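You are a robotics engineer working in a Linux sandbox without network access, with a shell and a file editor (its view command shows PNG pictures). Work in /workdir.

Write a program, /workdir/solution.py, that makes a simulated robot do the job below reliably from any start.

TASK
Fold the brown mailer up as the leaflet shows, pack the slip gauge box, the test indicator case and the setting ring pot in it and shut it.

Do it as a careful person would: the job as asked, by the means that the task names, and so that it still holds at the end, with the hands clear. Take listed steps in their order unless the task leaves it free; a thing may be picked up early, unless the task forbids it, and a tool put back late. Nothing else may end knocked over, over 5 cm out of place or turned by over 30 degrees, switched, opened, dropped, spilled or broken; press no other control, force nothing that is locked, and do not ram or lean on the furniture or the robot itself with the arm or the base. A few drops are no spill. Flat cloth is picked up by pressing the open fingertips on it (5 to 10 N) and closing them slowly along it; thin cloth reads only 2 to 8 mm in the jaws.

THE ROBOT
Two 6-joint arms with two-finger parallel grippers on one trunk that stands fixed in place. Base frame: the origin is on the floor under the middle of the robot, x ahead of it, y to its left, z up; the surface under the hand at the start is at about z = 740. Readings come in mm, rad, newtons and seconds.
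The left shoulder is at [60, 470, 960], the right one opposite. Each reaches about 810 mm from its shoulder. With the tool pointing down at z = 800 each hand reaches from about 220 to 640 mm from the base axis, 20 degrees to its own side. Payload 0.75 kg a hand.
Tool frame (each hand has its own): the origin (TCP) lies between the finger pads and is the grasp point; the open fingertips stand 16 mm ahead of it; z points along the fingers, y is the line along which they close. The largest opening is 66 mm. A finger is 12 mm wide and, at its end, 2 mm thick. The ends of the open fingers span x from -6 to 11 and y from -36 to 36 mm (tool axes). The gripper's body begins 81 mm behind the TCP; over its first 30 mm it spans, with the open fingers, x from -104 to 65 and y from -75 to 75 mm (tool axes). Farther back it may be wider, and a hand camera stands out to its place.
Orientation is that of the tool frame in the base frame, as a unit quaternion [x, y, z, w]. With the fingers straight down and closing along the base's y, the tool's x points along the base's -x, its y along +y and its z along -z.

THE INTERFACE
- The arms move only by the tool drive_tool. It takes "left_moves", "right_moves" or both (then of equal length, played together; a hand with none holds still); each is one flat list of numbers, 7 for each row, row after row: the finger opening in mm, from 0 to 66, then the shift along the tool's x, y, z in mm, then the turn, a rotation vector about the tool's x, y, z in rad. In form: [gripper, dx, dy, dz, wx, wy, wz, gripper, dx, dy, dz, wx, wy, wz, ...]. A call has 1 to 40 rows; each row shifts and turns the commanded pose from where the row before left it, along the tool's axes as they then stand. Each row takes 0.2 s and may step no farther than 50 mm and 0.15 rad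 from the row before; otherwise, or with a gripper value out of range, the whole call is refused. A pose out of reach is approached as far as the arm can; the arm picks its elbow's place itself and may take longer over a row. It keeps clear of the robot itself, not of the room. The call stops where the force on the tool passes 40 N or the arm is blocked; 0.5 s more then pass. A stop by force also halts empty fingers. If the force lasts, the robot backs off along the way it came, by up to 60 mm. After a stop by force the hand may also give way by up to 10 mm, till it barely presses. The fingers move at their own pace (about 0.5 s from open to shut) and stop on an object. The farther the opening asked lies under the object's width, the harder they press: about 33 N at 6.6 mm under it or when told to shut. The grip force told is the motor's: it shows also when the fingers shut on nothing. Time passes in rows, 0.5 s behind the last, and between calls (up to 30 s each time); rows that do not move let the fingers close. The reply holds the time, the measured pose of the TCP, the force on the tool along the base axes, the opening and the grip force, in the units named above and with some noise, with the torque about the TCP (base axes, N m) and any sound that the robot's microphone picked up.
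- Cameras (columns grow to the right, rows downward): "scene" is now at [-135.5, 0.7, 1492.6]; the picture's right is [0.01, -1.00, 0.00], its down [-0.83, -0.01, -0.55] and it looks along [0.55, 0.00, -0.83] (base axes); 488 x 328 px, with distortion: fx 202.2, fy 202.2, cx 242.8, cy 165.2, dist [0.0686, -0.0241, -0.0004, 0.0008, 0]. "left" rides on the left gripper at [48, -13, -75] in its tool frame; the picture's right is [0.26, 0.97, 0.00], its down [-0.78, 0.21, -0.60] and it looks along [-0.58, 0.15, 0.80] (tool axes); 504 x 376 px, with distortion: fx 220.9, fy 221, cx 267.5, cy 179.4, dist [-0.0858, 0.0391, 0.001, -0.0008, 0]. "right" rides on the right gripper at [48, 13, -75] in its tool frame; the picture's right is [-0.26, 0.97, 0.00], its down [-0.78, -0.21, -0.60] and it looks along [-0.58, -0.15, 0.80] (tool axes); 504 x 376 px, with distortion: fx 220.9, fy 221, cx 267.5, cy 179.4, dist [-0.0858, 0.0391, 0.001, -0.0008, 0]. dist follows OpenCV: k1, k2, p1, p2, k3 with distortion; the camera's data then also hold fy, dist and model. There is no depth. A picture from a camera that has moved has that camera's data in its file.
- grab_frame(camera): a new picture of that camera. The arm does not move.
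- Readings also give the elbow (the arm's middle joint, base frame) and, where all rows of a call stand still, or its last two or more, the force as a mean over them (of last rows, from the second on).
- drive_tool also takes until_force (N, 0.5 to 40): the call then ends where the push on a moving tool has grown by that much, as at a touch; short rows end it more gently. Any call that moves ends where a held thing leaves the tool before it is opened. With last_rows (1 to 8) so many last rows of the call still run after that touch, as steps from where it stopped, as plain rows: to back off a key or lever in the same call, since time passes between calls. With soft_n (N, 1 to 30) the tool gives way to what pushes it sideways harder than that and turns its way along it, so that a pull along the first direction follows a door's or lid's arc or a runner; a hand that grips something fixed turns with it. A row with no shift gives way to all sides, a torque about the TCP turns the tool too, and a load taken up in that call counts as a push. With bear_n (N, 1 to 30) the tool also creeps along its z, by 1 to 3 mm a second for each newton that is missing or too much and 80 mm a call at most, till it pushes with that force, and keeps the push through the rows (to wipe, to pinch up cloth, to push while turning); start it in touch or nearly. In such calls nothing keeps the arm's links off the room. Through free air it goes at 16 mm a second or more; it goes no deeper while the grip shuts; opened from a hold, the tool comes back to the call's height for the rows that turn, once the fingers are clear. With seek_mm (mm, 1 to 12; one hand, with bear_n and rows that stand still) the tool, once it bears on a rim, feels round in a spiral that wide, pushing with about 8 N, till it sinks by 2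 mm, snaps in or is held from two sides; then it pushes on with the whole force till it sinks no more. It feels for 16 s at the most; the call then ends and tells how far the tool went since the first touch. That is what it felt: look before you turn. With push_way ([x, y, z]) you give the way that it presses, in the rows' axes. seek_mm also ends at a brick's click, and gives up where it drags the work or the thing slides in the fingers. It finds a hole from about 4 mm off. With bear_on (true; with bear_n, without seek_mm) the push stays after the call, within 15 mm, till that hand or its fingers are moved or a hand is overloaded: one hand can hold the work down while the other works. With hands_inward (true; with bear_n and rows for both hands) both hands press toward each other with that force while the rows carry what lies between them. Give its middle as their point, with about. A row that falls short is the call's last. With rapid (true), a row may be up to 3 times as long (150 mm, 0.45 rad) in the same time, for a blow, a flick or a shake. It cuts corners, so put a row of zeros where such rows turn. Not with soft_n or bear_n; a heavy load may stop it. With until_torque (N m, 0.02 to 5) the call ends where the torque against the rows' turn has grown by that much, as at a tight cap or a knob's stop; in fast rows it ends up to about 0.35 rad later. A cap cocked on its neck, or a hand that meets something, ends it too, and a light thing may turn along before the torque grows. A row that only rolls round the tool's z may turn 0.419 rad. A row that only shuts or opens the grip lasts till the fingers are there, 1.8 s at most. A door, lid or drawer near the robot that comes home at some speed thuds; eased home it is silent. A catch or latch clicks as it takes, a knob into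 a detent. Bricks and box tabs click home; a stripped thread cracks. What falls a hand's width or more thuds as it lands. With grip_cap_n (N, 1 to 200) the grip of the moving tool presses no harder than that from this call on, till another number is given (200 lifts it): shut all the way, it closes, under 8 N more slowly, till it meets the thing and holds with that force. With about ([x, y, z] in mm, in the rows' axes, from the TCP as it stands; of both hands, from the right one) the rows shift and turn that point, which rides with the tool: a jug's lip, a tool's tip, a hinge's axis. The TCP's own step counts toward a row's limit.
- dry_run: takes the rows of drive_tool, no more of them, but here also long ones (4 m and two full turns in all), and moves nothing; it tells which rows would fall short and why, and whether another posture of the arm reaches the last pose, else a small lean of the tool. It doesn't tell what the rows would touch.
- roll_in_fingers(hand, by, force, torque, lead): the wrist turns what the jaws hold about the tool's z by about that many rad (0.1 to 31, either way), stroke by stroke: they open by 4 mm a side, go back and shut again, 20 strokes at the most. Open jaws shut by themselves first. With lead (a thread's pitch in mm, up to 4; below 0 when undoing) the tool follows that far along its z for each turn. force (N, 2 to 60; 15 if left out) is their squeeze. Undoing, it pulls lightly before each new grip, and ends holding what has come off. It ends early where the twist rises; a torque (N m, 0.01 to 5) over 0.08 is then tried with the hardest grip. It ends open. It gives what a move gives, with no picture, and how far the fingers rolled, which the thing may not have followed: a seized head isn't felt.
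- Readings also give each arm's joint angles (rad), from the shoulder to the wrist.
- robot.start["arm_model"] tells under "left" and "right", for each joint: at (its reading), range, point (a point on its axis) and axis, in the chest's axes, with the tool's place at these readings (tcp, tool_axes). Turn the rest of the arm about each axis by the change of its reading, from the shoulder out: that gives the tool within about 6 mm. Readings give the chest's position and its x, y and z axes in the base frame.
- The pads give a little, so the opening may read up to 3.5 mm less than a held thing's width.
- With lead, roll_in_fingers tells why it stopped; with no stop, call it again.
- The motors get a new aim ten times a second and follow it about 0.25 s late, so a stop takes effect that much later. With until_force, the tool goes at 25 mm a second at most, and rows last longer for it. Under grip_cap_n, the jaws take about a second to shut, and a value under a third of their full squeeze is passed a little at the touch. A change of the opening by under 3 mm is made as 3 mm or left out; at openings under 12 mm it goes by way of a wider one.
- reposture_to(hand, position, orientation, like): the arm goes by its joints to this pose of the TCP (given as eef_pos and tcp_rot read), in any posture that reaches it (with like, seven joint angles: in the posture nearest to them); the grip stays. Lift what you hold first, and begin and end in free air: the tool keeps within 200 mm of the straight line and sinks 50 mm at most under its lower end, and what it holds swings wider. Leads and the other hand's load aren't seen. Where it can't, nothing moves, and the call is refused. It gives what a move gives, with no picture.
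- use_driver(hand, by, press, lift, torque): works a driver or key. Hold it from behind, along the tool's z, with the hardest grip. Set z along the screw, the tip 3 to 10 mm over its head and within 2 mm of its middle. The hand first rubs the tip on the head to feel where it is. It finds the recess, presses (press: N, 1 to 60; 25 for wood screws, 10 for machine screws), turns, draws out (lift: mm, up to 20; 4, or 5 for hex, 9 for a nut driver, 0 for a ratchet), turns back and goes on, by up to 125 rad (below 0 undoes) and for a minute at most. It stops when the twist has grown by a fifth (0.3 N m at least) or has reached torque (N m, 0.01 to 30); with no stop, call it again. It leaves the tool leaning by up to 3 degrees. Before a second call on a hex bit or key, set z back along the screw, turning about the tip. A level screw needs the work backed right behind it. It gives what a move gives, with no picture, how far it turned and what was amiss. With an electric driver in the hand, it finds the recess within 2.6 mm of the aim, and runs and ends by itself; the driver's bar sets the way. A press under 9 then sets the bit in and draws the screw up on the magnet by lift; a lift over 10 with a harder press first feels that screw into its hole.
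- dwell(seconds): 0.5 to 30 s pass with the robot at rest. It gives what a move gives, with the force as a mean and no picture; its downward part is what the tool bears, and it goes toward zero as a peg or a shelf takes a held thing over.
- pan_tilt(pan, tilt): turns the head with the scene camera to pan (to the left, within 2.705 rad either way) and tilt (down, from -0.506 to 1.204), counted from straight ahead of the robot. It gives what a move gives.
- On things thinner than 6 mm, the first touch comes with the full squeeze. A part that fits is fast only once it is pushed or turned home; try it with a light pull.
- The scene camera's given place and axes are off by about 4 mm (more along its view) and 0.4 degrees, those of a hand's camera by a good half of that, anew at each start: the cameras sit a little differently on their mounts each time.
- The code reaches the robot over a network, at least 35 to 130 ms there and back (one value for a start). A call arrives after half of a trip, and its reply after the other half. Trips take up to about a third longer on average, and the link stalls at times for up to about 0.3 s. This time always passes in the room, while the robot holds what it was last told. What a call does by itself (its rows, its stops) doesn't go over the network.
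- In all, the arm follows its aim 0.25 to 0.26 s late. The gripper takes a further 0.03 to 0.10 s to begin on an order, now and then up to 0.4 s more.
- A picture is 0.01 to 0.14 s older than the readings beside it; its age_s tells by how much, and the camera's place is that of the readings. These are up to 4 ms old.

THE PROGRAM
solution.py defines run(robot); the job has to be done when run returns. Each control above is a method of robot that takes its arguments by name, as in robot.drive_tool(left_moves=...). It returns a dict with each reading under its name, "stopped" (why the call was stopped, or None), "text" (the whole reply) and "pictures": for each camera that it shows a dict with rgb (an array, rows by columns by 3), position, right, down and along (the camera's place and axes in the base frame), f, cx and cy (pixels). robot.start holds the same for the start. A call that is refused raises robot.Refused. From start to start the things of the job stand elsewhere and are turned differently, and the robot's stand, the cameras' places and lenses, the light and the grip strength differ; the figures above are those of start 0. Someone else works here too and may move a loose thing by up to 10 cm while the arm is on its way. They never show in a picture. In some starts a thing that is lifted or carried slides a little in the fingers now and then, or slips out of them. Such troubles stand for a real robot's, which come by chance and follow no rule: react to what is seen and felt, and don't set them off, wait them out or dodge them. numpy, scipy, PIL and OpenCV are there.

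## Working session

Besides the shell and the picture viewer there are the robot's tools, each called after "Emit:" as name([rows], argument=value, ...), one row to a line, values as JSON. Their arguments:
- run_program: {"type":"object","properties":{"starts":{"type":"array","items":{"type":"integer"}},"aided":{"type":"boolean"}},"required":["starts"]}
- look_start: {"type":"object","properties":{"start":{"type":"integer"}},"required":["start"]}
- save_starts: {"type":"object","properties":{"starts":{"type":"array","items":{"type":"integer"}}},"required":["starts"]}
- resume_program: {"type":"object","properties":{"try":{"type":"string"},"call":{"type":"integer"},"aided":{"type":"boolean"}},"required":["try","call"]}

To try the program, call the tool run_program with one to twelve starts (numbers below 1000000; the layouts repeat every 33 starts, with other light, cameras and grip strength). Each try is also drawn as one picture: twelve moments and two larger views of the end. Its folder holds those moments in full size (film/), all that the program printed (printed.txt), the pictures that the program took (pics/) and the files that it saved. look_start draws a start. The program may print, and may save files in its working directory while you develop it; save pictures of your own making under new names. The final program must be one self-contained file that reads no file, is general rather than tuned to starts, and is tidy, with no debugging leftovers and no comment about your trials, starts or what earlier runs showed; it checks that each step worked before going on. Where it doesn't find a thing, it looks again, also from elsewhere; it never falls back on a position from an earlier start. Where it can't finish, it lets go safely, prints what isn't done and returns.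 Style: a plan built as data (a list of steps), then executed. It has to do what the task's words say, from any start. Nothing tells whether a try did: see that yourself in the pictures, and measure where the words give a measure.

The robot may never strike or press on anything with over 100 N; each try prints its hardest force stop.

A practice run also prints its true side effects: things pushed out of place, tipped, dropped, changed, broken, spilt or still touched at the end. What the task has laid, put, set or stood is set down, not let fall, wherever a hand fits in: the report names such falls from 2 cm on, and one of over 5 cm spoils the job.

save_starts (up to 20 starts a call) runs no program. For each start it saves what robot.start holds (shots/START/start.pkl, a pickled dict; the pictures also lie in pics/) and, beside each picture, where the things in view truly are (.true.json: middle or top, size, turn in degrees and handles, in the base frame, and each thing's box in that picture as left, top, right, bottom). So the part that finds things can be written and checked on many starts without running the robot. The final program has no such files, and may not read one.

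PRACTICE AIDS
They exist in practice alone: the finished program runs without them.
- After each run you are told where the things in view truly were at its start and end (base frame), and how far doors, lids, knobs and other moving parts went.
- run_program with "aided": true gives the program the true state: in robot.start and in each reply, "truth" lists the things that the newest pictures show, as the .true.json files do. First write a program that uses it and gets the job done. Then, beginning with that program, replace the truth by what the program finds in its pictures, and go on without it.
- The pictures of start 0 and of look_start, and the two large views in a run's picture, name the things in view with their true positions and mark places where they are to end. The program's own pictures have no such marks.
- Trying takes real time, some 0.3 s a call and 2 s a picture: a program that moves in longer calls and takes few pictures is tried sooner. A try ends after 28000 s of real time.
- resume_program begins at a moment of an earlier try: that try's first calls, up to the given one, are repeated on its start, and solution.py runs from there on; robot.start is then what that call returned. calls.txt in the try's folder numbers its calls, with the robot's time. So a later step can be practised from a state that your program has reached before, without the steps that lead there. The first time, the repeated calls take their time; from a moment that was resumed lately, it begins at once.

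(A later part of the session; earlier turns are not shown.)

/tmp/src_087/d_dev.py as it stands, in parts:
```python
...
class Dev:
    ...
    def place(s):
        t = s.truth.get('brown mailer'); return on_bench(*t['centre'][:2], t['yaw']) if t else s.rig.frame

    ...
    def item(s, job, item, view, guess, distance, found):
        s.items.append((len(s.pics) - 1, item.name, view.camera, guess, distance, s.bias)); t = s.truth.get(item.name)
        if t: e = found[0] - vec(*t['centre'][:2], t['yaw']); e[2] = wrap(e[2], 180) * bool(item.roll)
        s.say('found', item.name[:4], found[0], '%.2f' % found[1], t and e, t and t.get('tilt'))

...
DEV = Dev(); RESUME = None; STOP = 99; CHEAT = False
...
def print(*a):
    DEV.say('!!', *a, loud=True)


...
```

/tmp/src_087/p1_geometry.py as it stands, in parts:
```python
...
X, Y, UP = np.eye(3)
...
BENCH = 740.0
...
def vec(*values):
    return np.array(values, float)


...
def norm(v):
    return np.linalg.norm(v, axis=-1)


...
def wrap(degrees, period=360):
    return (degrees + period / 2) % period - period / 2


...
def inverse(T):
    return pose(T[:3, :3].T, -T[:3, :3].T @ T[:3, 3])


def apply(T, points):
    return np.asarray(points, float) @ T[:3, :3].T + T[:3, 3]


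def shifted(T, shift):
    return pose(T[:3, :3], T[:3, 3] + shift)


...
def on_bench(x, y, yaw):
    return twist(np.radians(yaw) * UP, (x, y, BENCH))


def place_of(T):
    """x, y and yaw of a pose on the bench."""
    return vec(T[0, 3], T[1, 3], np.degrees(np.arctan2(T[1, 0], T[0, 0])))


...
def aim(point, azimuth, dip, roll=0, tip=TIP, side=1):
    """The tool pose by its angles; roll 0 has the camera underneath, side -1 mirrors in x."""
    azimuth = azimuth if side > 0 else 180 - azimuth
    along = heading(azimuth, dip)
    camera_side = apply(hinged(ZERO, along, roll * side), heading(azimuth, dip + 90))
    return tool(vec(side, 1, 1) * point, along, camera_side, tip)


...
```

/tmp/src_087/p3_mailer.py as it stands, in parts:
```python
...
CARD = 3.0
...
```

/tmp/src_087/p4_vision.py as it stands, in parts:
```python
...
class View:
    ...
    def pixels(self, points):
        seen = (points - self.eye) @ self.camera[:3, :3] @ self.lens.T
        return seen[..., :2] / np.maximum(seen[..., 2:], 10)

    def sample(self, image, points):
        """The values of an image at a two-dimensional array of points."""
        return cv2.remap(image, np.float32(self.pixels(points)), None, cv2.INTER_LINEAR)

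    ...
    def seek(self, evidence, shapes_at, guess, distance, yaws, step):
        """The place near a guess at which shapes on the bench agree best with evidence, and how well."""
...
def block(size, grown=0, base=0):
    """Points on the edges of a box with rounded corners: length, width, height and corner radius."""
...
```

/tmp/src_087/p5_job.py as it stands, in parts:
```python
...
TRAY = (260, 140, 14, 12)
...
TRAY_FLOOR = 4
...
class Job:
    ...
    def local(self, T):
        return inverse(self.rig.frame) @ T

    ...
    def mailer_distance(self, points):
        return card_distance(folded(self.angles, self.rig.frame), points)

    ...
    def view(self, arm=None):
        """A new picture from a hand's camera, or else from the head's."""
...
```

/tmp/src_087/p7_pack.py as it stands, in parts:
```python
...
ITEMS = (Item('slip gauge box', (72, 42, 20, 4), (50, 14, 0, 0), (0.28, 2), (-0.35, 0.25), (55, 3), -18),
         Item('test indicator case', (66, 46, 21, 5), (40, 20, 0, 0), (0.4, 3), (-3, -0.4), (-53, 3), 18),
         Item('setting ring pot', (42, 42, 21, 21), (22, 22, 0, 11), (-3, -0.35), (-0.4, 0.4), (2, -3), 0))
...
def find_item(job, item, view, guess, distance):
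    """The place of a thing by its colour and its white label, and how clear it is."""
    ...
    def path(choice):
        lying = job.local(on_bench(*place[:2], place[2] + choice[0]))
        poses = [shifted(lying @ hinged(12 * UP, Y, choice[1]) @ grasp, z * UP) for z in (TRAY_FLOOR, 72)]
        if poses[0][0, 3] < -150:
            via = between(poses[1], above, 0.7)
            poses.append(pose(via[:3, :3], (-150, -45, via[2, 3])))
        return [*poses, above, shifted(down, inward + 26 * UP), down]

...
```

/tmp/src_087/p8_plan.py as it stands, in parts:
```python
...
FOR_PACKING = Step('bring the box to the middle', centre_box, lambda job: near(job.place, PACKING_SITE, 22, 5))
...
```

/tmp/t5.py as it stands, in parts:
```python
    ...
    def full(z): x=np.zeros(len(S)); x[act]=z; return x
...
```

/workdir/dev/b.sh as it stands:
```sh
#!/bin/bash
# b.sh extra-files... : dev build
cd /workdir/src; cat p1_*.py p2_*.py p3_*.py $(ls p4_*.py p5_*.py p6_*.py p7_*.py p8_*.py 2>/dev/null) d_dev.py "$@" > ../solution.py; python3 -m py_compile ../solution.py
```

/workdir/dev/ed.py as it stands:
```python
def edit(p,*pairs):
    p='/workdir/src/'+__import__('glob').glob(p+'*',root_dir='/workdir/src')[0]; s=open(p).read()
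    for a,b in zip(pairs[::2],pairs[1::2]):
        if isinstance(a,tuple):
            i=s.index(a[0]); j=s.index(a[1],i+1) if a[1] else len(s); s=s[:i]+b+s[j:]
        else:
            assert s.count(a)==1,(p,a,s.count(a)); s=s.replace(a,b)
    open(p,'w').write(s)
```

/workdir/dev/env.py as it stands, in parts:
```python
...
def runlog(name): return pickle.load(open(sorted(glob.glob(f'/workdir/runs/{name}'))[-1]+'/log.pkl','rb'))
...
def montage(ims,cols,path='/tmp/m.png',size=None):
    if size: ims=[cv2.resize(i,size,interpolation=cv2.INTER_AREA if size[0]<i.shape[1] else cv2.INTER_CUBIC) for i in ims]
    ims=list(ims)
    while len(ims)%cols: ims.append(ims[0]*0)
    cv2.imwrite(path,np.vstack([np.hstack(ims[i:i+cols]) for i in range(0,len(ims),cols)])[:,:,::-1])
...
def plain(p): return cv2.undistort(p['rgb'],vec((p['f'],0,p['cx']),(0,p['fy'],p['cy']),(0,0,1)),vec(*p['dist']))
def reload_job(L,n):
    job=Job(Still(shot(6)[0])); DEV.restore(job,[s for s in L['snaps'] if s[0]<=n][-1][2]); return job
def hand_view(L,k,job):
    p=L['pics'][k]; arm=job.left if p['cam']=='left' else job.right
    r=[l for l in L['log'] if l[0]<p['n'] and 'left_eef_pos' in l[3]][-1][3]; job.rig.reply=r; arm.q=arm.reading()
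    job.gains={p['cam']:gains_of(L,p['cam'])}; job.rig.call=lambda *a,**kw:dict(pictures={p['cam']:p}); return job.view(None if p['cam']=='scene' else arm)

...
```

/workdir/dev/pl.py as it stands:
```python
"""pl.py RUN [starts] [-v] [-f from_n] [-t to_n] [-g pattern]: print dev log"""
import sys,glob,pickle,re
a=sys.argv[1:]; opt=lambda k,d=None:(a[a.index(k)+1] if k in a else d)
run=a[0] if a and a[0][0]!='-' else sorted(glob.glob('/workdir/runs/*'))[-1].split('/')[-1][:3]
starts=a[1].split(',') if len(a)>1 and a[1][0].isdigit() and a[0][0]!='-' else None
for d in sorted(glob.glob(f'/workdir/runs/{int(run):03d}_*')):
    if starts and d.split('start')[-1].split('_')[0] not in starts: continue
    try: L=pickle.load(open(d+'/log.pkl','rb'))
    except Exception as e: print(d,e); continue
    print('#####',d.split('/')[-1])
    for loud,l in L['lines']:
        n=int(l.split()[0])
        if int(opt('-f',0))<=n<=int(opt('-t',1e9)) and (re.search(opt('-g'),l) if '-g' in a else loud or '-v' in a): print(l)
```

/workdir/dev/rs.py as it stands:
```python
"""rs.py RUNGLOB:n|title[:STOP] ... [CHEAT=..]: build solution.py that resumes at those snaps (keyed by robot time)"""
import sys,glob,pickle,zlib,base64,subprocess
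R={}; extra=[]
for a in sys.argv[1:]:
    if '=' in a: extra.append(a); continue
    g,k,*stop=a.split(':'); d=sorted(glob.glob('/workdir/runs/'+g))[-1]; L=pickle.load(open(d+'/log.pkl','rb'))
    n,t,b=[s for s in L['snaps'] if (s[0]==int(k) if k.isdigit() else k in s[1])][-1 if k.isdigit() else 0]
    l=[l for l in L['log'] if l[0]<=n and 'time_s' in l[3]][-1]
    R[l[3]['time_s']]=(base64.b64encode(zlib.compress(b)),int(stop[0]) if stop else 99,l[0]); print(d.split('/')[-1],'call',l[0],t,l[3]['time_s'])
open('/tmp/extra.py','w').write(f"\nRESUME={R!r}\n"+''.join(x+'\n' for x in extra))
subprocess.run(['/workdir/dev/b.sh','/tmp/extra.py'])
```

View /workdir/runs/087_start115/film.png

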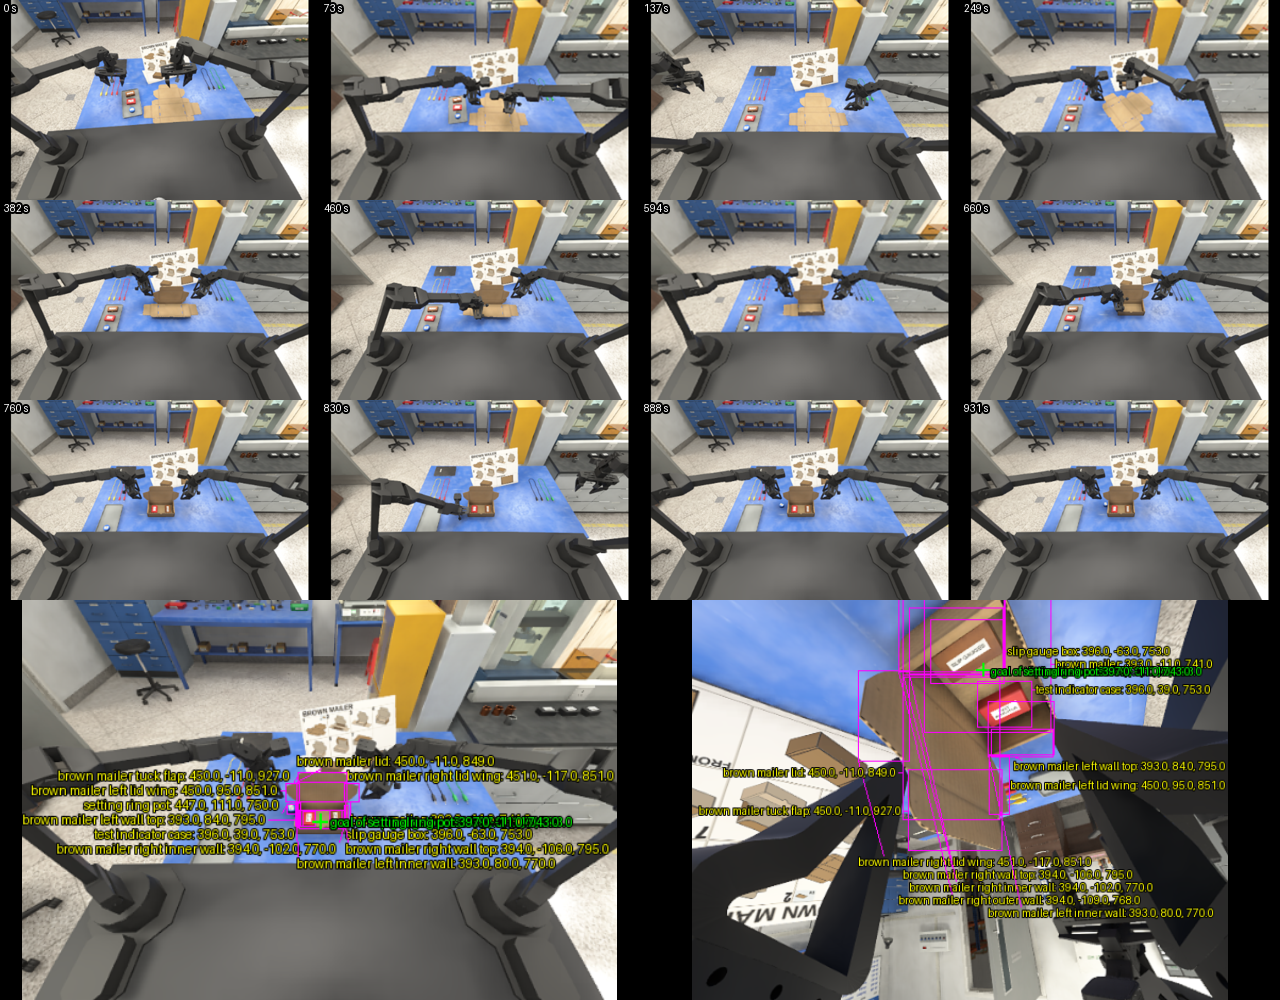

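```bash
cd /workdir; python3 dev/pl.py 087 115 -v -f 440 -t 455 | cut -c1-170; grep -n "def seek_layers" -B3 -A28 src/p4_vision.py; grep -n "def block" -A14 src/*.py | cut -c1-150; python3 - <<'E'
exec(open('dev/env.py').read())
L=runlog('087_start115')
ims=[]
for k,name,cam,guess,dist,bias in L['items']:
    if name.startswith('sett') and dist==36:
        job=reload_job(L,L['pics'][k]['n']); v=hand_view(L,k,job); item=ITEMS[2]
        pl,c=find_item(job,item,v,guess,36); print(L['pics'][k]['n'],pl,c, v.camera[:3,3])
        im=plain(L['pics'][k]); u=v.pixels(vec(*pl[:2],BENCH+15)[None])[0].astype(int)
        big=cv2.resize(im,None,fx=4,fy=4,interpolation=cv2.INTER_CUBIC); b2=big.copy()
        for sh,col in ((block(item.size,0,TRAY_FLOOR),(0,255,0)),(block(item.label,0,TRAY_FLOOR+21),(255,0,0))):
            for p in v.pixels(apply(on_bench(*pl),sh)): cv2.circle(b2,tuple(int(x) for x in (p+.5)*4),2,col,-1)
        x0,y0=max(0,u[0]*4-200),max(0,u[1]*4-200)
        ims.append((big[y0:y0+400,x0:x0+400],b2[y0:y0+400,x0:x0+400]))
montage([a for a,b in ims]+[b for a,b in ims],len(ims))
E
```

```text
##### 087_start115
440 look [394.3 -12.6 -90.1] err [-0.5  0.  -0.1] [90. 83. 84.]  | err 
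440 == pack the setting ring pot  t=760
444 found sett [243.7 359.3   0. ] 0.75 None None
444 grasp (30, 15) 7
447 found sett [244.3 358.7   0. ] 0.78 None None
447 grasp (30, 15) 7
451  grip l -372,-150,14 e-1,1,0 F-0,-3,6 g41.8 box0,0,0 tNone 
452 !! pack the setting ring pot: stopped in row 18 (left hand): the held thing left the tool
452  trouble l -152,-44,82 e0,0,0 F0,0,2 g0.0 box0,0,0 tNone 
452  trouble r 547,-67,279 e0,0,0 F1,2,1 g65.9 box0,0,0 tNone 
213-    return np.vstack([np.linspace(a, b, 1 + int(norm(b - a) / 10)) for a, b in zip(ring, np.roll(ring, -1, 0))])
214-
215-
216:def seek_layers(view, evidence, layers, guess, distance, yaws, step):
217-    """The place of a thing that is given as bodies with the evidence due on each, and how clear it is."""
218-    def shapes_at(place):
219-        return [(view.outline(apply(place, points)), value) for points, value in layers]
220-    place, _ = view.seek(evidence, shapes_at, guess, distance, yaws, step)
221-    turns = np.arange(-6, 7, 1.5) if len(yaws) > 1 else vec(0)
222-    return view.seek(evidence, shapes_at, place, 2 * step, place[2] + turns, step / 3)
223-
224-
225-def off_bench(view):
226-    """1 where the picture shows something that is neither bench nor card, else -1."""
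227-    blue = view.light * np.exp(-view.warmth / 2)
228-    bright = soft(blue / np.median(blue[view.warmth < -0.4]), 0.8, 0.9)
229-    bench = soft(-view.warmth, 0.12, 0.2) * np.maximum(bright, soft(-view.warmth, 0.4, 0.5))
230-    return 1 - 2 * np.maximum(bench, view.card)
231-
232-
233-def camera_of(picture):
234-    axes = np.column_stack([picture[name] for name in ('right', 'down', 'along')])
235-    return pose(Rotation.from_matrix(axes).as_matrix(), picture['position'])
236-
237-
238-def agreement(views, frames, moving):
239-    """How well the pictures bear the mailer out, by the card it covers and the moving panels' rims."""
240-    total, shapes = 0, outlines(frames)
241-    for view in views:
242-        mask = np.zeros(view.card.shape, np.float32)
243-        for shape in shapes:
244-            cv2.fillPoly(mask, [np.int32(np.clip(view.pixels(shape), -2000, 2000) * 16)], 1, shift=4)
src/p4_vision.py:200:def block(size, grown=0, base=0):
src/p4_vision.py-201-    """Points on the edges of a box with rounded corners: length, width, height and corner radius."""
src/p4_vision.py-202-    length, width, height, radius = size
src/p4_vision.py-203-    turns = np.arange(0, 360, 90)[:, None] + np.linspace(0, 90, 4)
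src/p4_vision.py-204-    radius = max(radius, -grown)
src/p4_vision.py-205-    middles = vec((1, 1), (-1, 1), (-1, -1), (1, -1))[:, None] * (length / 2 - radius, width / 2 - radius)
src/p4_vision.py-206-    ring = (middles + (radius + grown) * np.stack([cos(turns), sin(turns)], -1)).reshape(-1, 2)
src/p4_vision.py-207-    return np.vstack([np.c_[ring, np.full(len(ring), z)] for z in (base, base + height)])
src/p4_vision.py-208-
src/p4_vision.py-209-
src/p4_vision.py-210-def rim_of(size):
src/p4_vision.py-211-    """Points close together all round the foot of a block."""
src/p4_vision.py-212-    ring = block(size)[:16]
src/p4_vision.py-213-    return np.vstack([np.linspace(a, b, 1 + int(norm(b - a) / 10)) for a, b in zip(ring, np.roll(ring, -1, 0))])
src/p4_vision.py-214-
447 [244.3 358.7   0. ] 0.7677393 [331.1 285.3 885.3]
479 [368.5 143.8   0. ] 0.52950174 [284.   77.7 890.2]
508 [422.3 144.4   0. ] 0.5199697 [329.  106.5 890.5]
540 [437.  137.8   0. ] 0.49308726 [336.3 154.  892.7]
```

View /tmp/m.png

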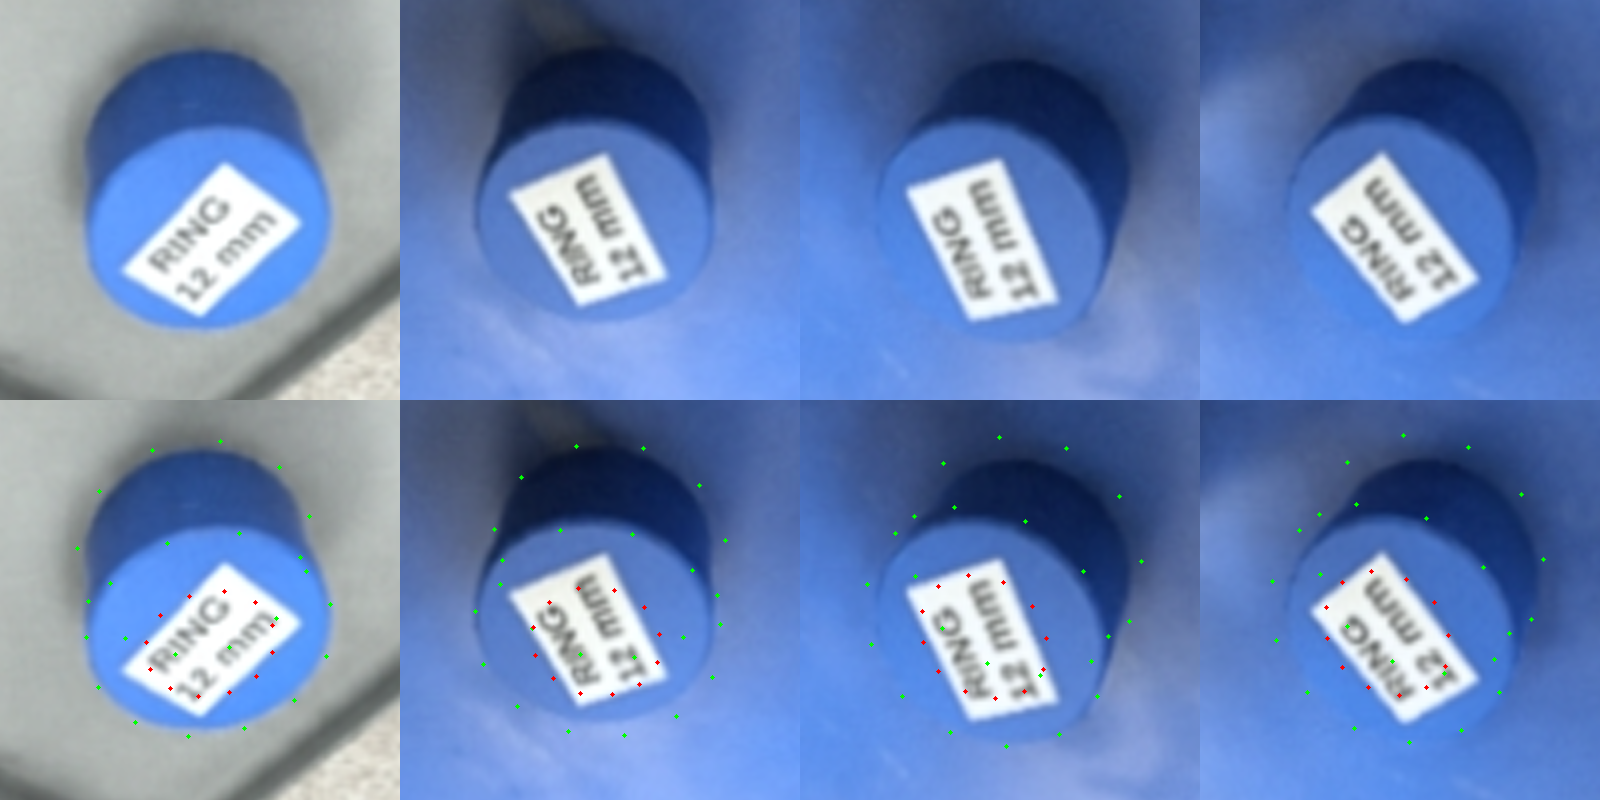

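```bash
cd /workdir; grep -n "^def aim" -A12 src/p1_geometry.py; grep -n "^TIP" src/*.py; grep -n "def tray_outline" -A4 src/*.py; grep -n "    def seek" -A26 src/p4_vision.py; cat /tmp/it.py; python3 - <<'E'
exec(open('dev/env.py').read())
L=runlog('087_start115')
for k,name,cam,guess,dist,bias in L['items']:
    if name.startswith('sett') and dist==36:
        job=reload_job(L,L['pics'][k]['n']); v=hand_view(L,k,job); item=ITEMS[2]
        pl,c=find_item(job,item,v,guess,36); z=BENCH+20+4*(L['pics'][k]['n']==447)
        g=np.stack(np.meshgrid(np.arange(-25,25,.25),np.arange(-25,25,.25),indexing='ij'),-1); P=np.dstack([g+pl[:2],np.full(g.shape[:2],z)])
        m=v.sample(np.float32(v.warmth),P)>-0.35; m&=norm(g)<23
        lab,n=ndimage.label(ndimage.binary_closing(m,iterations=4)); m=lab==np.argmax(np.bincount(lab.ravel())[1:])+1
        print(pl, cv2.minAreaRect(np.float32(g[m])))
E
```

```text
121:def aim(point, azimuth, dip, roll=0, tip=TIP, side=1):
122-    """The tool pose by its angles; roll 0 has the camera underneath, side -1 mirrors in x."""
123-    azimuth = azimuth if side > 0 else 180 - azimuth
124-    along = heading(azimuth, dip)
125-    camera_side = apply(hinged(ZERO, along, roll * side), heading(azimuth, dip + 90))
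126-    return tool(vec(side, 1, 1) * point, along, camera_side, tip)
127-
128-
129-def finger(T, toward, grip):
130-    """In tool axes, the tip of the finger that lies toward a direction."""
131-    return TIP + Y * grip / 2 * np.sign(T[:3, 1] @ toward)
132-
133-
src/p1_geometry.py:110:TIP = vec(3, 0, 16)
src/p6_fold.py:95:def tray_outline(place):
src/p6_fold.py-96-    return apply(on_bench(*place), block(TRAY))
src/p6_fold.py-97-
src/p6_fold.py-98-
src/p6_fold.py-99-def draw_tray_out(job):
82:    def seek(self, evidence, shapes_at, guess, distance, yaws, step):
83-        """The place near a guess at which shapes on the bench agree best with evidence, and how well."""
84-        stamps = {yaw: shapes_at(on_bench(*guess[:2], yaw)) for yaw in yaws}
85-        size = max(norm(shape[:, :2] - guess[:2]).max() for shapes in stamps.values() for shape, _ in shapes)
86-        size, distance = step * np.ceil(size / step), step * np.ceil(distance / step)
87-        seen = self.sample(np.float32(evidence * self.known), bench_grid(guess, size + distance, step))
88-        grid, best = bench_grid(guess, size, step), (None, -np.inf)
89-        for yaw, shapes in stamps.items():
90-            stamp = np.zeros(grid.shape[:2], np.float32)
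91-            for shape, value in shapes:
92-                paint(grid, shape, value, stamp)
93-            scores = cv2.matchTemplate(seen, stamp, cv2.TM_CCORR) / np.abs(stamp).sum()
94-            if scores.max() > best[1]:
95-                cell = vec(*np.unravel_index(scores.argmax(), scores.shape))
96-                best = vec(*guess[:2] + cell * step - distance, yaw), scores.max()
97-        return best
98-
99-    def rim(self, frames, panels=ALL_PANELS):
100-        """The rim points in sight: which, where, the way across the rim, and whether card is behind."""
101-        T = vec(*frames.values())[RIM_PANELS]
102-        points = np.einsum('nij,nj->ni', T[:, :3, :3], RIM_POINTS) + T[:, :3, 3]
103-        outward, face = np.einsum('nij,nj->ni', T[:, :3, :3], RIM_NORMALS), T[:, :3, 2]
104-        sight = self.eye - points
105-        face = -face * np.sign((sight * face).sum(1) * (sight * outward).sum(1))[:, None]
106-        points += face * CARD / 2
107-        across = unit(np.cross(sight, np.cross(face, outward)))
108-        across *= np.sign((across * (outward + face)).sum(1))[:, None]
import sys; A=sys.argv[1:]
exec(open('/workdir/dev/env.py').read())
DEV.item=lambda *a:None
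rows=[]
for d in sorted(sum((glob.glob(f'/workdir/runs/{r}*') for r in A),[])):
    L=pickle.load(open(d+'/log.pkl','rb')); out=[]
    for k,name,cam,guess,dist,bias in L['items']:
        p=L['pics'][k]; t=p['truth'].get(name)
        if not t: continue
        item=[i for i in ITEMS if i.name==name][0]; res=[]
        for WB in (False,True):
            job=reload_job(L,p['n']); v=hand_view(L,k,job); v.camera=cam
            pl,c=find_item(job,item,v,guess,dist); res+=[c,norm(pl[:2]-bias[:2]-t['centre'][:2])]
        rows.append((name,d.split('/')[-1],p['n'],*res))
for it in ITEMS:
    r=[x for x in rows if x[0]==it.name]; a=vec(*[x[3:] for x in r])
    print(it.name,len(r),'clear',np.percentile(a[:,0],[0,5,50])*100,np.percentile(a[:,2],[0,5,50])*100,'err',np.percentile(a[:,1],[50,95,100]),np.percentile(a[:,3],[50,95,100]))
    for x in r:
        if x[5]<.38 or x[6]>12: print('   ',x[1:3],np.round(x[3:],2).tolist())
[244.3 358.7   0. ] ((-0.6867790222167969, 0.6135435104370117), (26.8881778717041, 19.14950942993164), 89.19306945800781)
[368.5 143.8   0. ] ((2.871725559234619, 0.774561882019043), (27.609615325927734, 19.334856033325195), 71.02959442138672)
[422.3 144.4   0. ] ((4.303378105163574, 2.5797319412231445), (27.0559024810791, 19.17072296142578), 72.89727020263672)
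[437.  137.8   0. ] ((4.627891540527344, 1.1674165725708008), (26.910093307495117, 19.013256072998047), 59.534454345703125)
```

```bash
cd /workdir; cat > /tmp/it.py <<'E'
import sys; A=sys.argv[1:]
exec(open('/workdir/dev/env.py').read())
DEV.item=lambda *a:None
rows=[]
for d in sorted(sum((glob.glob(f'/workdir/runs/{r}*') for r in A),[])):
    L=pickle.load(open(d+'/log.pkl','rb')); out=[]
    for k,name,cam,guess,dist,bias in L['items']:
        p=L['pics'][k]; t=p['truth'].get(name)
        item=[i for i in ITEMS if i.name==name][0]
        job=reload_job(L,p['n']); v=hand_view(L,k,job); v.camera=cam
        pl,c=find_item(job,item,v,guess,dist)
        if not t:
            if '115' in d or '100' in d: print(d[-3:],p['n'],name[:4],dist,pl,'%.2f'%c)
            continue
        e=pl[:2]-bias[:2]-t['centre'][:2]
        rows.append((name,dist,round(t['centre'][2]),d.split('/')[-1],p['n'],c,norm(e),*e))
for key in sorted({r[:3] for r in rows}):
    r=[x for x in rows if x[:3]==key]; a=vec(*[x[5:] for x in r])
    print(key,len(r),'clear',np.percentile(a[:,0],[0,5,50])*100,'err',np.percentile(a[:,1],[50,95,100]),'mean',a[:,2:].mean(0))
E
python3 /tmp/it.py 082 083; python3 - <<'E'
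import sys; sys.path.insert(0,'dev')
from ed import edit
edit('p7',"(22, 22, 0, 11)","(27, 19, 0, 0)",
"""def find_item(job, item, view, guess, distance):
""",'''def floor_at(job, place):
    """The height of what a thing stands on: the tray, the box's base or the bench."""
    point = vec(*place[:2], BENCH + 1)
    on_tray = (abs(apply(inverse(on_bench(*job.tray)), point)[:2]) < vec(*TRAY[:2]) / 2).all()
    return TRAY_FLOOR if on_tray else CARD * (job.mailer_distance(point) < 1)


def find_item(job, item, view, guess, distance):
''',
"""    layers = ((block(item.size, 6, TRAY_FLOOR), -0.5), (block(item.size, 0, TRAY_FLOOR), 1),
              (block(item.label, 0, TRAY_FLOOR + item.size[2]), -2))
    yaws = range(0, 180, 10) if item.roll else [0]
""","""    floor, yaws = floor_at(job, guess), range(0, 180, 10)
    layers = ((block(item.size, 6, floor), -0.5), (block(item.size, 0, floor), 1),
              (block(item.label, 0, floor + item.size[2]), -2))
""",
"aim(9.5 * UP, 90, 62)","aim((0, 3, 9.5), 90, 62)",
"for z in (TRAY_FLOOR, 72)]","for z in (floor, 72)]",
"""    above = shifted(down, inward + (0, -14, 68))
""","""    above, floor = shifted(down, inward + (0, -14, 68)), floor_at(job, place)
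""")
edit('p4',"""    turns = np.arange(-6, 7, 1.5) if len(yaws) > 1 else vec(0)
    return view.seek(evidence, shapes_at, place, 2 * step, place[2] + turns, step / 3)""","""    return view.seek(evidence, shapes_at, place, 2 * step, place[2] + np.arange(-6, 7, 1.5), step / 3)""")
E
echo; python3 /tmp/it.py 082 083 087_start115 084_start100; grep -n "seek_layers(" src/*.py | grep -v '#dev' | cut -c1-170
```

```text
('setting ring pot', 36, 753) 9 clear [52.6 52.6 54.3] err [1.8 2.7 2.8] mean [-1.6 -0.1]
('setting ring pot', 36, 754) 13 clear [45.2 45.2 76.9] err [4.1 6.8 7.8] mean [0.  1.4]
('setting ring pot', 230, 754) 13 clear [42.8 43.5 71.3] err [3.4 4.5 5.5] mean [1.4 1. ]
('slip gauge box', 36, 753) 10 clear [64.8 64.8 66.5] err [0.9 1.6 1.7] mean [-0.5  0.1]
('slip gauge box', 36, 754) 10 clear [85.1 85.9 88.5] err [2.8 7.5 8.4] mean [-0.  -0.3]
('slip gauge box', 230, 754) 10 clear [46.3 46.3 52.7] err [6.9 9.  9. ] mean [3.6 0.1]
('test indicator case', 36, 753) 10 clear [67.4 67.8 69.8] err [0.9 2.1 2.4] mean [-0.4 -0. ]
('test indicator case', 36, 754) 10 clear [80.7 81.3 85.1] err [2.7 7.2 8. ] mean [-0.3  0. ]
('test indicator case', 230, 754) 10 clear [78.  78.3 81.5] err [2.5 6.8 7.9] mean [-0.   0.8]

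100 404 slip 230 [401. 356.  93.] 0.52
100 407 slip 36 [395.7 356.7  93. ] 0.91
100 430 slip 230 [315.7 357.3  86. ] 0.35
100 433 slip 36 [314.3 356.   84. ] 0.32
100 449 slip 230 [315.7 357.3  84.5] 0.35
100 452 slip 230 [ 484.5 -164.   107. ] 0.21
100 455 slip 230 [332.6 151.   58.5] 0.66
100 458 slip 36 [332.6 151.   60. ] 0.73
100 470 slip 36 [403.8 -69.    0. ] 0.65
100 480 test 230 [316.3 356.7  83. ] 0.82
100 483 test 36 [316.3 357.3  84.5] 0.86
100 495 test 36 [395.5  35.4  -1.5] 0.69
100 505 sett 230 [237.  358.   88.5] 0.81
100 508 sett 36 [237.7 358.7  84.5] 0.86
100 520 sett 36 [389.9 -20.2 144.5] 0.63
115 394 slip 230 [407.7 357.3  90. ] 0.45
115 397 slip 36 [402.3 356.   93. ] 0.89
115 409 slip 36 [396.7 -65.    1.5] 0.69
115 419 test 230 [322.3 358.7  84. ] 0.83
115 422 test 36 [322.3 356.7  84.5] 0.84
115 434 test 36 [397.1  37.7   0. ] 0.72
115 444 sett 230 [243.7 359.3  90. ] 0.84
115 447 sett 36 [244.3 358.7  83. ] 0.83
115 470 sett 230 [213.7 420.   -3. ] 0.37
115 473 sett 230 [393.7  37.5  -3. ] 0.33
115 476 sett 230 [371.2 145.1  68.5] 0.54
115 479 sett 36 [370.5 144.4  68.5] 0.61
115 499 sett 230 [213.7 420.   -3. ] 0.38
115 502 sett 230 [427.3 155.4  64.5] 0.20
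115 505 sett 230 [427. 147.  76.] 0.55
115 508 sett 36 [426.3 147.   75.5] 0.59
115 531 sett 230 [215.7 420.   -3. ] 0.37
115 534 sett 230 [443.3 147.5  57. ] 0.21
115 537 sett 230 [443.  139.8  55.5] 0.48
115 540 sett 36 [441.  139.1  64. ] 0.56
('setting ring pot', 36, 753) 9 clear [58.7 59.6 62.9] err [0.9 1.5 1.5] mean [-0.3  0. ]
('setting ring pot', 36, 754) 13 clear [49.2 49.3 83.4] err [4.1 6.8 7.8] mean [0.2 1.4]
('setting ring pot', 230, 754) 13 clear [49.4 54.2 59. ] err [2.9 4.7 5.8] mean [1.2 1.2]
('slip gauge box', 36, 753) 10 clear [64.5 65.1 67.3] err [0.8 1.4 1.7] mean [ 0.3 -0.1]
('slip gauge box', 36, 754) 10 clear [85.1 85.9 88.5] err [2.8 7.5 8.4] mean [-0.  -0.3]
('slip gauge box', 230, 754) 10 clear [46.3 46.3 52.7] err [6.9 9.  9. ] mean [3.6 0.1]
('test indicator case', 36, 753) 10 clear [69.1 69.3 71. ] err [1.  1.4 1.4] mean [0.2 0.3]
('test indicator case', 36, 754) 10 clear [80.7 81.3 85.1] err [2.7 7.2 8. ] mean [-0.3  0. ]
('test indicator case', 230, 754) 10 clear [78.  78.3 81.5] err [2.5 6.8 7.9] mean [-0.   0.8]
src/p4_vision.py:216:def seek_layers(view, evidence, layers, guess, distance, yaws, step):
src/p5_job.py:126:        tray, clearness = seek_layers(view, other * (on_map(self.support, view.ground()) > 0), TRAY_LAYERS,
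src/p6_fold.py:39:    place, clearness = seek_layers(view, off_bench(view) * free, TRAY_LAYERS, job.tray, distance,
src/p7_pack.py:56:    return seek_layers(view, (colour - pale) * free, layers, guess, distance, yaws, 2)
```

```bash
cd /workdir; python3 - <<'E'
import sys; sys.path.insert(0,'dev')
from ed import edit
edit('p7',"if best_clearness > 0.4:","if best_clearness > 0.44 + 0.08 * job.attempt:")
edit('p8',"""                needs=[FOR_PACKING])

""","""                needs=[FOR_PACKING], tries=6)

""")
E
python3 dev/rs.py "087_start115:466:2"
```

```text
087_start115 call 463 pack the setting ring pot 801.8
```

Emit:
resume_program(try="087_start115", call=463, aided=true)

```text
start 115: the program ran to its end; ended at 898 s after 72 calls; force stops 0; side effects: parcel tray was pushed out of place; picture: runs/088_start115/film.png
truly, at the start (base frame, mm): brown mailer middle [321.0, -134.0, 741.0], turned -90.0 degrees; slip gauge box middle [490.0, 184.0, 754.0], turned -77.0 degrees; brown mailer inside top [325.0, -134.0, 743.0], turned -90.0 degrees; test indicator case middle [411.0, 172.0, 754.0], turned -86.0 degrees; setting ring pot middle [334.0, 160.0, 754.0], turned -81.0 degrees; outgoing tray middle [411.0, 172.0, 747.0], turned -81.0 degrees; red banana plug middle [502.0, 295.0, 746.0], turned -90.0 degrees; brown mailer left inner wall middle [319.0, 50.0, 741.0], turned to 0.0 degrees (shut 90.0, open 0.0); red banana plug middle [502.0, 335.0, 746.0], turned -90.0 degrees; brown mailer left wall top middle [319.0, 20.0, 741.0], turned to 0.0 degrees (shut 90.0, open 0.0); brown mailer front wall middle [238.0, -135.0, 741.0], turned to 0.0 degrees (shut 90.0, open 0.0); yellow banana plug middle [502.0, 380.0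, 746.0], turned -90.0 degrees; brown mailer left outer wall middle [320.0, -9.0, 741.0], turned to -0.0 degrees (shut 90.0, open 0.0); brown mailer left back ear middle [401.0, -14.0, 741.0], turned to 0.0 degrees (shut 90.0, open 0.0); brown mailer left front ear middle [238.0, -15.0, 741.0], turned to -0.0 degrees (shut 90.0, open 0.0); brown mailer right front ear middle [240.0, -255.0, 741.0], turned to -0.0 degrees (shut 90.0, open 0.0)
truly, at the end (base frame, mm): brown mailer middle [393.0, -11.0, 741.0], turned -90.0 degrees; slip gauge box middle [397.0, -73.0, 753.0], turned -174.0 degrees; brown mailer inside top [397.0, -11.0, 743.0], turned -90.0 degrees; test indicator case middle [395.0, 40.0, 753.0], turned 178.0 degrees; setting ring pot middle [391.0, -15.0, 753.0], turned -94.0 degrees; brown mailer left lid wing middle [450.0, 96.0, 851.0], turned to 0.1 degrees (shut 90.0, open 0.0); brown mailer right lid wing middle [451.0, -117.0, 851.0], turned to -0.1 degrees (shut 90.0, open 0.0); brown mailer tuck flap middle [450.0, -11.0, 927.0], turned to 1.2 degrees (shut 90.0, open 0.0); brown mailer right wall top middle [394.0, -106.0, 795.0], turned to 79.3 degrees (shut 90.0, open 0.0); brown mailer left wall top middle [393.0, 84.0, 795.0], turned to 80.1 degrees (shut 90.0, open 0.0); brown mailer lid middle [451.0, -11.0, 849.0], turned to 0.4 degrees (shut 90.0, open 0.0); brown mailer right front ear middle [362.0, -106.0, 767.0], turned to 89.5 degrees (shut 90.0, open 0.0); brown mailer right inner wall middle [394.0, -102.0, 770.0], turned to 99.8 degrees (shut 90.0, open 0.0); brown mailer right outer wall middle [394.0, -110.0, 768.0], turned to 89.6 degrees (shut 90.0, open 0.0); brown mailer left outer wall middle [393.0, 87.0, 768.0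], turned to 89.5 degrees (shut 90.0, open 0.0); brown mailer left inner wall middle [393.0, 80.0, 770.0], turned to 99.0 degrees (shut 90.0, open 0.0)
truly, parts that move: brown mailer left inner wall turns from 90 (shut) to 0 (open) degrees: 0 at the start, 0 to 110.4 on the way, 99 at the end; brown mailer left wall top turns from 90 (shut) to 0 (open) degrees: 0 at the start, -0.3 to 98.9 on the way, 80.1 at the end; brown mailer front wall turns from 90 (shut) to 0 (open) degrees: 0 at the start, 0 to 91.4 on the way, 89.7 at the end; brown mailer left outer wall turns from 90 (shut) to 0 (open) degrees: -0 at the start, -0 to 90.5 on the way, 89.5 at the end; brown mailer left back ear turns from 90 (shut) to 0 (open) degrees: 0 at the start, -75.5 to 149.2 on the way, 89.5 at the end; brown mailer left front ear turns from 90 (shut) to 0 (open) degrees: -0 at the start, -0 to 157.2 on the way, 89.5 at the end; brown mailer right front ear turns from 90 (shut) to 0 (open) degrees: -0 at the start, -0 to 154.5 on the way, 89.5 at the end; brown mailer back wall turns from 90 (shut) to 0 (open) degrees: -0 at the start, -0 to 161.4 on the way, 89.4 at the end
```

```bash
cd /workdir; python3 dev/pl.py 088 115 -v | cut -c1-170
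```

```text
##### 088_start115
463 == pack the setting ring pot  t=802
467 found sett [213.7 420.   -4.5] 0.36 [-154.3  274.    -0. ] 0
470 found sett [391.7  37.5  -1.5] 0.34 [  23.7 -108.5   -0. ] 0
473 found sett [371.2 144.4  68.5] 0.50 [ 3.2 -1.6 -0. ] 0
473 grasp (180, 0) 10
476 found sett [371.2 143.8  76. ] 0.60 [ 3.2 -2.2  0. ] 0
476 grasp (150, 0) 11
481 !! pack the setting ring pot: the setting ring pot is not between the fingers
481  trouble l -154,-23,8 e-0,-1,-2 F-0,-2,1 g0.0 box-1,-2,0 t0 F=90 B=89 lfe=90 lbe=90 lo=90 lt=80 li=99
481  trouble r 548,-66,278 e0,-2,-2 F0,2,-1 g65.9 box-1,-2,0 t0 F=90 B=89 lfe=90 lbe=90 lo=90 lt=80 li=99
494 look [394.3 -12.5 -90.1] err [ 1.3 -1.5 -0.1] [90. 91. 87.] F=90 B=89 lfe=90 lbe=90 lo=90 lt=80 li=99 rfe=90 ro=90 rt=79 ri=100 | err lfe=5 lt=6 rfe=4 rt=7
494 == pack the setting ring pot 1 t=840
498 found sett [211.7 420.    0. ] 0.36 [-211.3  270.    -0. ] 0
501 found sett [427.3 155.5  63. ] 0.21 [ 4.3  5.5 -0. ] 0
504 found sett [427.  147.7  70. ] 0.52 [ 4.  -2.3 -0. ] 0
507 found sett [419.7 136.   73. ] 0.04 [ -3.3 -14.    0. ] 0
510 found sett [428.  147.7  71.5] 0.51 [ 5.  -2.3 -0. ] 0
513 found sett [424.  149.   71.5] 0.44 [ 1. -1. -0.] 0
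513 grasp (210, -15) 6
516 found sett [426.3 147.1  73. ] 0.56 [ 3.3 -2.9  0. ] 0
516 grasp (180, -15) 7
521  grip l -157,37,11 e1,3,1 F-1,-1,4 g41.8 box-2,-1,0 t0 F=90 B=89 lfe=90 lo=90 lt=80 li=99
523 glance [5.1 0.1 0.7] [94.] 277 true [-1.3  1.5  0.1]
525  down l 6,1,18 e1,1,6 F-5,-2,7 g41.0 box-2,-1,0 t0 F=90 B=89 lfe=90 lo=90 lt=80 li=99 ro=90 rt=79 ri=100
529 found sett [392.6 -17.2  87. ] 0.63 [ 1.6 -2.2  0. ] 0
529 item [ 4. -2. 13.] 86.0 0
535 look [394.7 -12.8 -90. ] err [ 1.7 -1.8 -0. ] [90. 93. 87.] F=90 B=89 lfe=90 lbe=90 lo=90 lt=80 li=99 rfe=90 ro=90 rt=79 ri=100 | err lfe=6 lbe=-3 lt=7 rfe=4 rt=7
535 !! The mailer is folded, packed and shut.
535 real 829 s, cpu 3 s, pics 22
```

```bash
cd /workdir; python3 - <<'E'
exec(open('dev/env.py').read())
DEV.item=lambda *a:None
for d in sorted(glob.glob('runs/08[3478]_*')):
    L=pickle.load(open(d+'/log.pkl','rb'))
    downs=[l.split()[4] for _,l in L['lines'] if ' down l' in l]
    its=[x for x in L['items'] if x[1].startswith('sett') and x[4]==36]
    if not its: continue
    k,name,cam,guess,dist,bias=its[-1]; p=L['pics'][k]
    job=reload_job(L,p['n']); out=[]
    first={}
    for kk,nm,cm,g,ds,b in L['items']:
        if ds==36 and norm(g[:2]-job.place[:2])<70:
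            j=reload_job(L,L['pics'][kk]['n']); v=hand_view(L,kk,j); v.camera=cm
            it=[i for i in ITEMS if i.name==nm][0]; first[nm]=place_of(j.local(on_bench(*find_item(j,it,v,g,36)[0])))
    v=hand_view(L,k,job); v.camera=cam
    for it in ITEMS:
        pl,c=find_item(job,it,v,apply(job.rig.frame,(*it.spot,0)),20); q=place_of(job.local(on_bench(*pl)))
        out.append('%5.1f>%5.1f,%4.1f,%3.0f c%.2f'%(first.get(it.name,[0])[0],q[0],q[1],wrap(q[2]-90,180)*bool(it.roll),c))
    print(d[5:].replace('_start',' '),' | '.join(out),*downs)
E
```

```text
083 47  54.3> 61.7, 5.7,  5 c0.70 | -51.7>-53.0, 3.0, -0 c0.71 |   4.0>  4.0,-3.0, -0 c0.64 e1,1,5 e-1,-0,-0 e3,1,0
083 56  52.3> 56.3, 5.0,  0 c0.68 | -50.3>-51.7, 2.3,  0 c0.69 |   4.6>  4.6, 1.0, -0 c0.66 e-0,0,2 e1,0,1 e2,3,7
083 57  53.0> 57.0, 5.0,  3 c0.69 | -49.7>-54.3, 3.7, -5 c0.71 |   3.3>  3.3,-0.3, -0 c0.62 e-0,-0,-0 e1,-0,-0 e3,3,4
083 58  51.0> 59.0, 3.7,  3 c0.69 | -49.0>-52.3,-1.0,  0 c0.68 |   4.0>  4.0,-4.3, -0 c0.65 e-1,-0,-1 e0,-3,-1 e2,2,4
083 60  56.3> 58.3, 7.0,  1 c0.67 | -50.3>-51.0, 5.0,  1 c0.68 |   4.7>  4.7,-2.3, -0 c0.62 e2,2,6 e-0,1,1 e3,1,6
083 61  53.0> 58.4, 7.6, -0 c0.69 | -51.7>-51.7, 1.7, -0 c0.70 |   3.3>  3.3,-1.0,  0 c0.61 e1,1,1 e-1,-1,-1 e1,3,3
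083 64  52.3> 57.0, 5.7,  1 c0.69 | -51.0>-53.7, 4.3, -3 c0.71 |   2.0>  2.0,-1.0,  0 c0.63 e1,1,1 e1,-1,2 e0,1,2
083 69  51.7> 57.7, 3.0,  6 c0.69 | -48.3>-52.3, 3.0, -2 c0.69 |   4.7>  4.7,-3.7, -0 c0.65 e-0,1,-0 e2,-1,1 e2,1,4
083 72  52.3> 78.9,-21.1, -6 c0.00 | -50.3>-29.1,-21.1, -6 c0.00 |   0.0> 25.9,-27.1, -0 c0.00 e0,1,1 e-0,1,0
083 73  56.3> 57.7, 3.0,  2 c0.67 | -50.3>-56.3, 1.7, -4 c0.70 |   2.7>  2.7,-4.3, -0 c0.59 e2,-0,6 e1,-1,1 e1,0,1
084 100  55.0> 57.7, 9.6,  1 c0.66 | -49.7>-49.7, 1.6, -0 c0.67 |   6.0>  6.0,-4.4, -0 c0.63 e3,2,6 e1,-0,-1 e3,3,6
084 101  52.4> 57.0, 7.0,  4 c0.69 | -51.0>-53.6, 5.7, -1 c0.73 |   2.0>  2.0, 1.0, -0 c0.63 e1,1,1 e-0,1,0 e0,2,1
084 102  52.3> 55.7, 4.3, -0 c0.68 | -49.7>-50.3, 0.3, -0 c0.70 |   4.7>  4.7, 0.3, -0 c0.61 e1,-0,0 e1,-0,1 e2,3,6
084 103  53.7> 58.3, 6.3,  1 c0.67 | -50.3>-54.3, 5.7, -3 c0.68 |   2.0>  2.0,-3.0, -0 c0.64 e2,0,-0 e-1,0,-1 e-0,-0,0
084 104  55.0> 58.3, 6.3,  2 c0.70 | -50.3>-55.7, 6.3, -7 c0.70 |   3.3>  3.3,-5.0,  0 c0.61 e2,3,5 e1,0,0 e2,-0,-0
084 105  53.0> 57.6, 7.0,  3 c0.71 | -50.3>-54.3, 5.0, -1 c0.72 |   2.7>  2.7,-3.0, -0 c0.63 e1,2,1 e-1,2,1 e-0,-0,1
084 106  51.7> 55.7, 5.7,  3 c0.67 | -51.7>-53.7, 3.0, -0 c0.68 |   1.3>  1.3,-6.3, -0 c0.62 e-0,2,1 e-2,-1,-0 e-0,-0,2
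084 107  52.3> 57.7, 5.0,  4 c0.67 | -50.3>-53.0, 4.3, -0 c0.68 |   3.3>  3.3,-1.7,  0 c0.64 e-0,1,0 e0,0,0 e1,3,1
084 108  52.3> 59.0, 4.3,  1 c0.69 | -49.0>-52.3, 3.7, -2 c0.72 |   3.3>  3.3,-3.0, -0 c0.64 e-0,-0,-1 e1,-2,-0 e0,0,2
084 109  54.3> 57.7, 3.0,  4 c0.69 | -49.0>-51.0, 3.0,  1 c0.71 |   5.3>  5.3,-3.0,  0 c0.61 e1,-1,-1 e-0,-2,-1 e3,1,3
084 110  51.7> 57.7, 3.7,  2 c0.69 | -49.7>-53.7, 5.7, -3 c0.70 |   2.7>  2.7,-1.7, -0 c0.60 e1,-0,-1 e1,-0,1 e2,1,2
087 111  53.7> 59.0, 2.4,  4 c0.63 | -49.0>-49.7, 2.4,  0 c0.68 |   7.3>  7.3,-3.6, -0 c0.61 e0,-1,-1 e0,-0,-0 e3,2,5
087 112  52.3> 57.7, 3.7,  4 c0.68 | -49.0>-51.7, 3.0, -2 c0.69 |   4.0>  4.0, 0.3, -0 c0.62 e0,-0,1 e1,0,1 e2,3,3
087 113  53.0> 57.7, 1.6, -0 c0.69 | -52.3>-55.0, 3.7, -2 c0.71 |   1.3>  1.3,-3.7,  0 c0.65 e2,-0,4 e1,-1,1 e0,-1,0
087 114  51.0> 59.7, 1.0,  4 c0.69 | -51.0>-57.0, 0.3, -2 c0.68 |   2.0>  2.0,-5.7,  0 c0.61 e0,-2,0 e-0,-2,-2 e0,0,0
087 115  52.3> 63.0,-12.3,-87 c0.00 | -50.3>-75.0,24.3, 74 c0.00 |   0.0> 10.0,-19.0,  0 c0.00 e0,-1,1 e-0,-0,0
087 116  53.7> 57.7, 5.0,  2 c0.69 | -50.3>-52.3, 3.0, -1 c0.70 |   3.3>  3.3, 0.3, -0 c0.63 e-0,-0,1 e-1,0,-0 e-1,1,1
087 117  51.7> 60.3, 4.3,  4 c0.69 | -48.3>-53.0, 3.0, -0 c0.71 |   4.7>  4.7,-5.7, -0 c0.65 e0,-1,-1 e2,-2,0 e2,0,2
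087 118  53.0> 57.7, 4.3,  2 c0.66 | -49.0>-49.7, 4.3,  0 c0.67 |   4.7>  4.7,-2.3, -0 c0.62 e1,1,1 e2,0,1 e2,3,4
087 119  50.3> 56.3, 3.7,  3 c0.67 | -51.0>-51.0, 4.3, -0 c0.70 |   4.0>  4.0,-4.3, -0 c0.59 e-1,1,-0 e-0,1,-0 e4,1,5
087 120  53.0> 59.7, 5.0,  4 c0.66 | -50.3>-51.0, 3.7, -0 c0.68 |   5.3>  5.3,-3.0, -0 c0.61 e-0,1,-0 e-1,1,1 e3,2,1
087 121  53.0> 57.0, 4.3,  4 c0.69 | -50.3>-52.3, 3.0, -2 c0.70 |   3.3>  3.3,-5.0,  0 c0.65 e0,1,0 e-0,2,0 e1,0,2
088 115   0.0> 62.3, 4.3,  5 c0.70 |   0.0>-50.3, 3.0, -1 c0.70 |   4.7>  4.7,-1.7,  0 c0.62 e1,1,6
```

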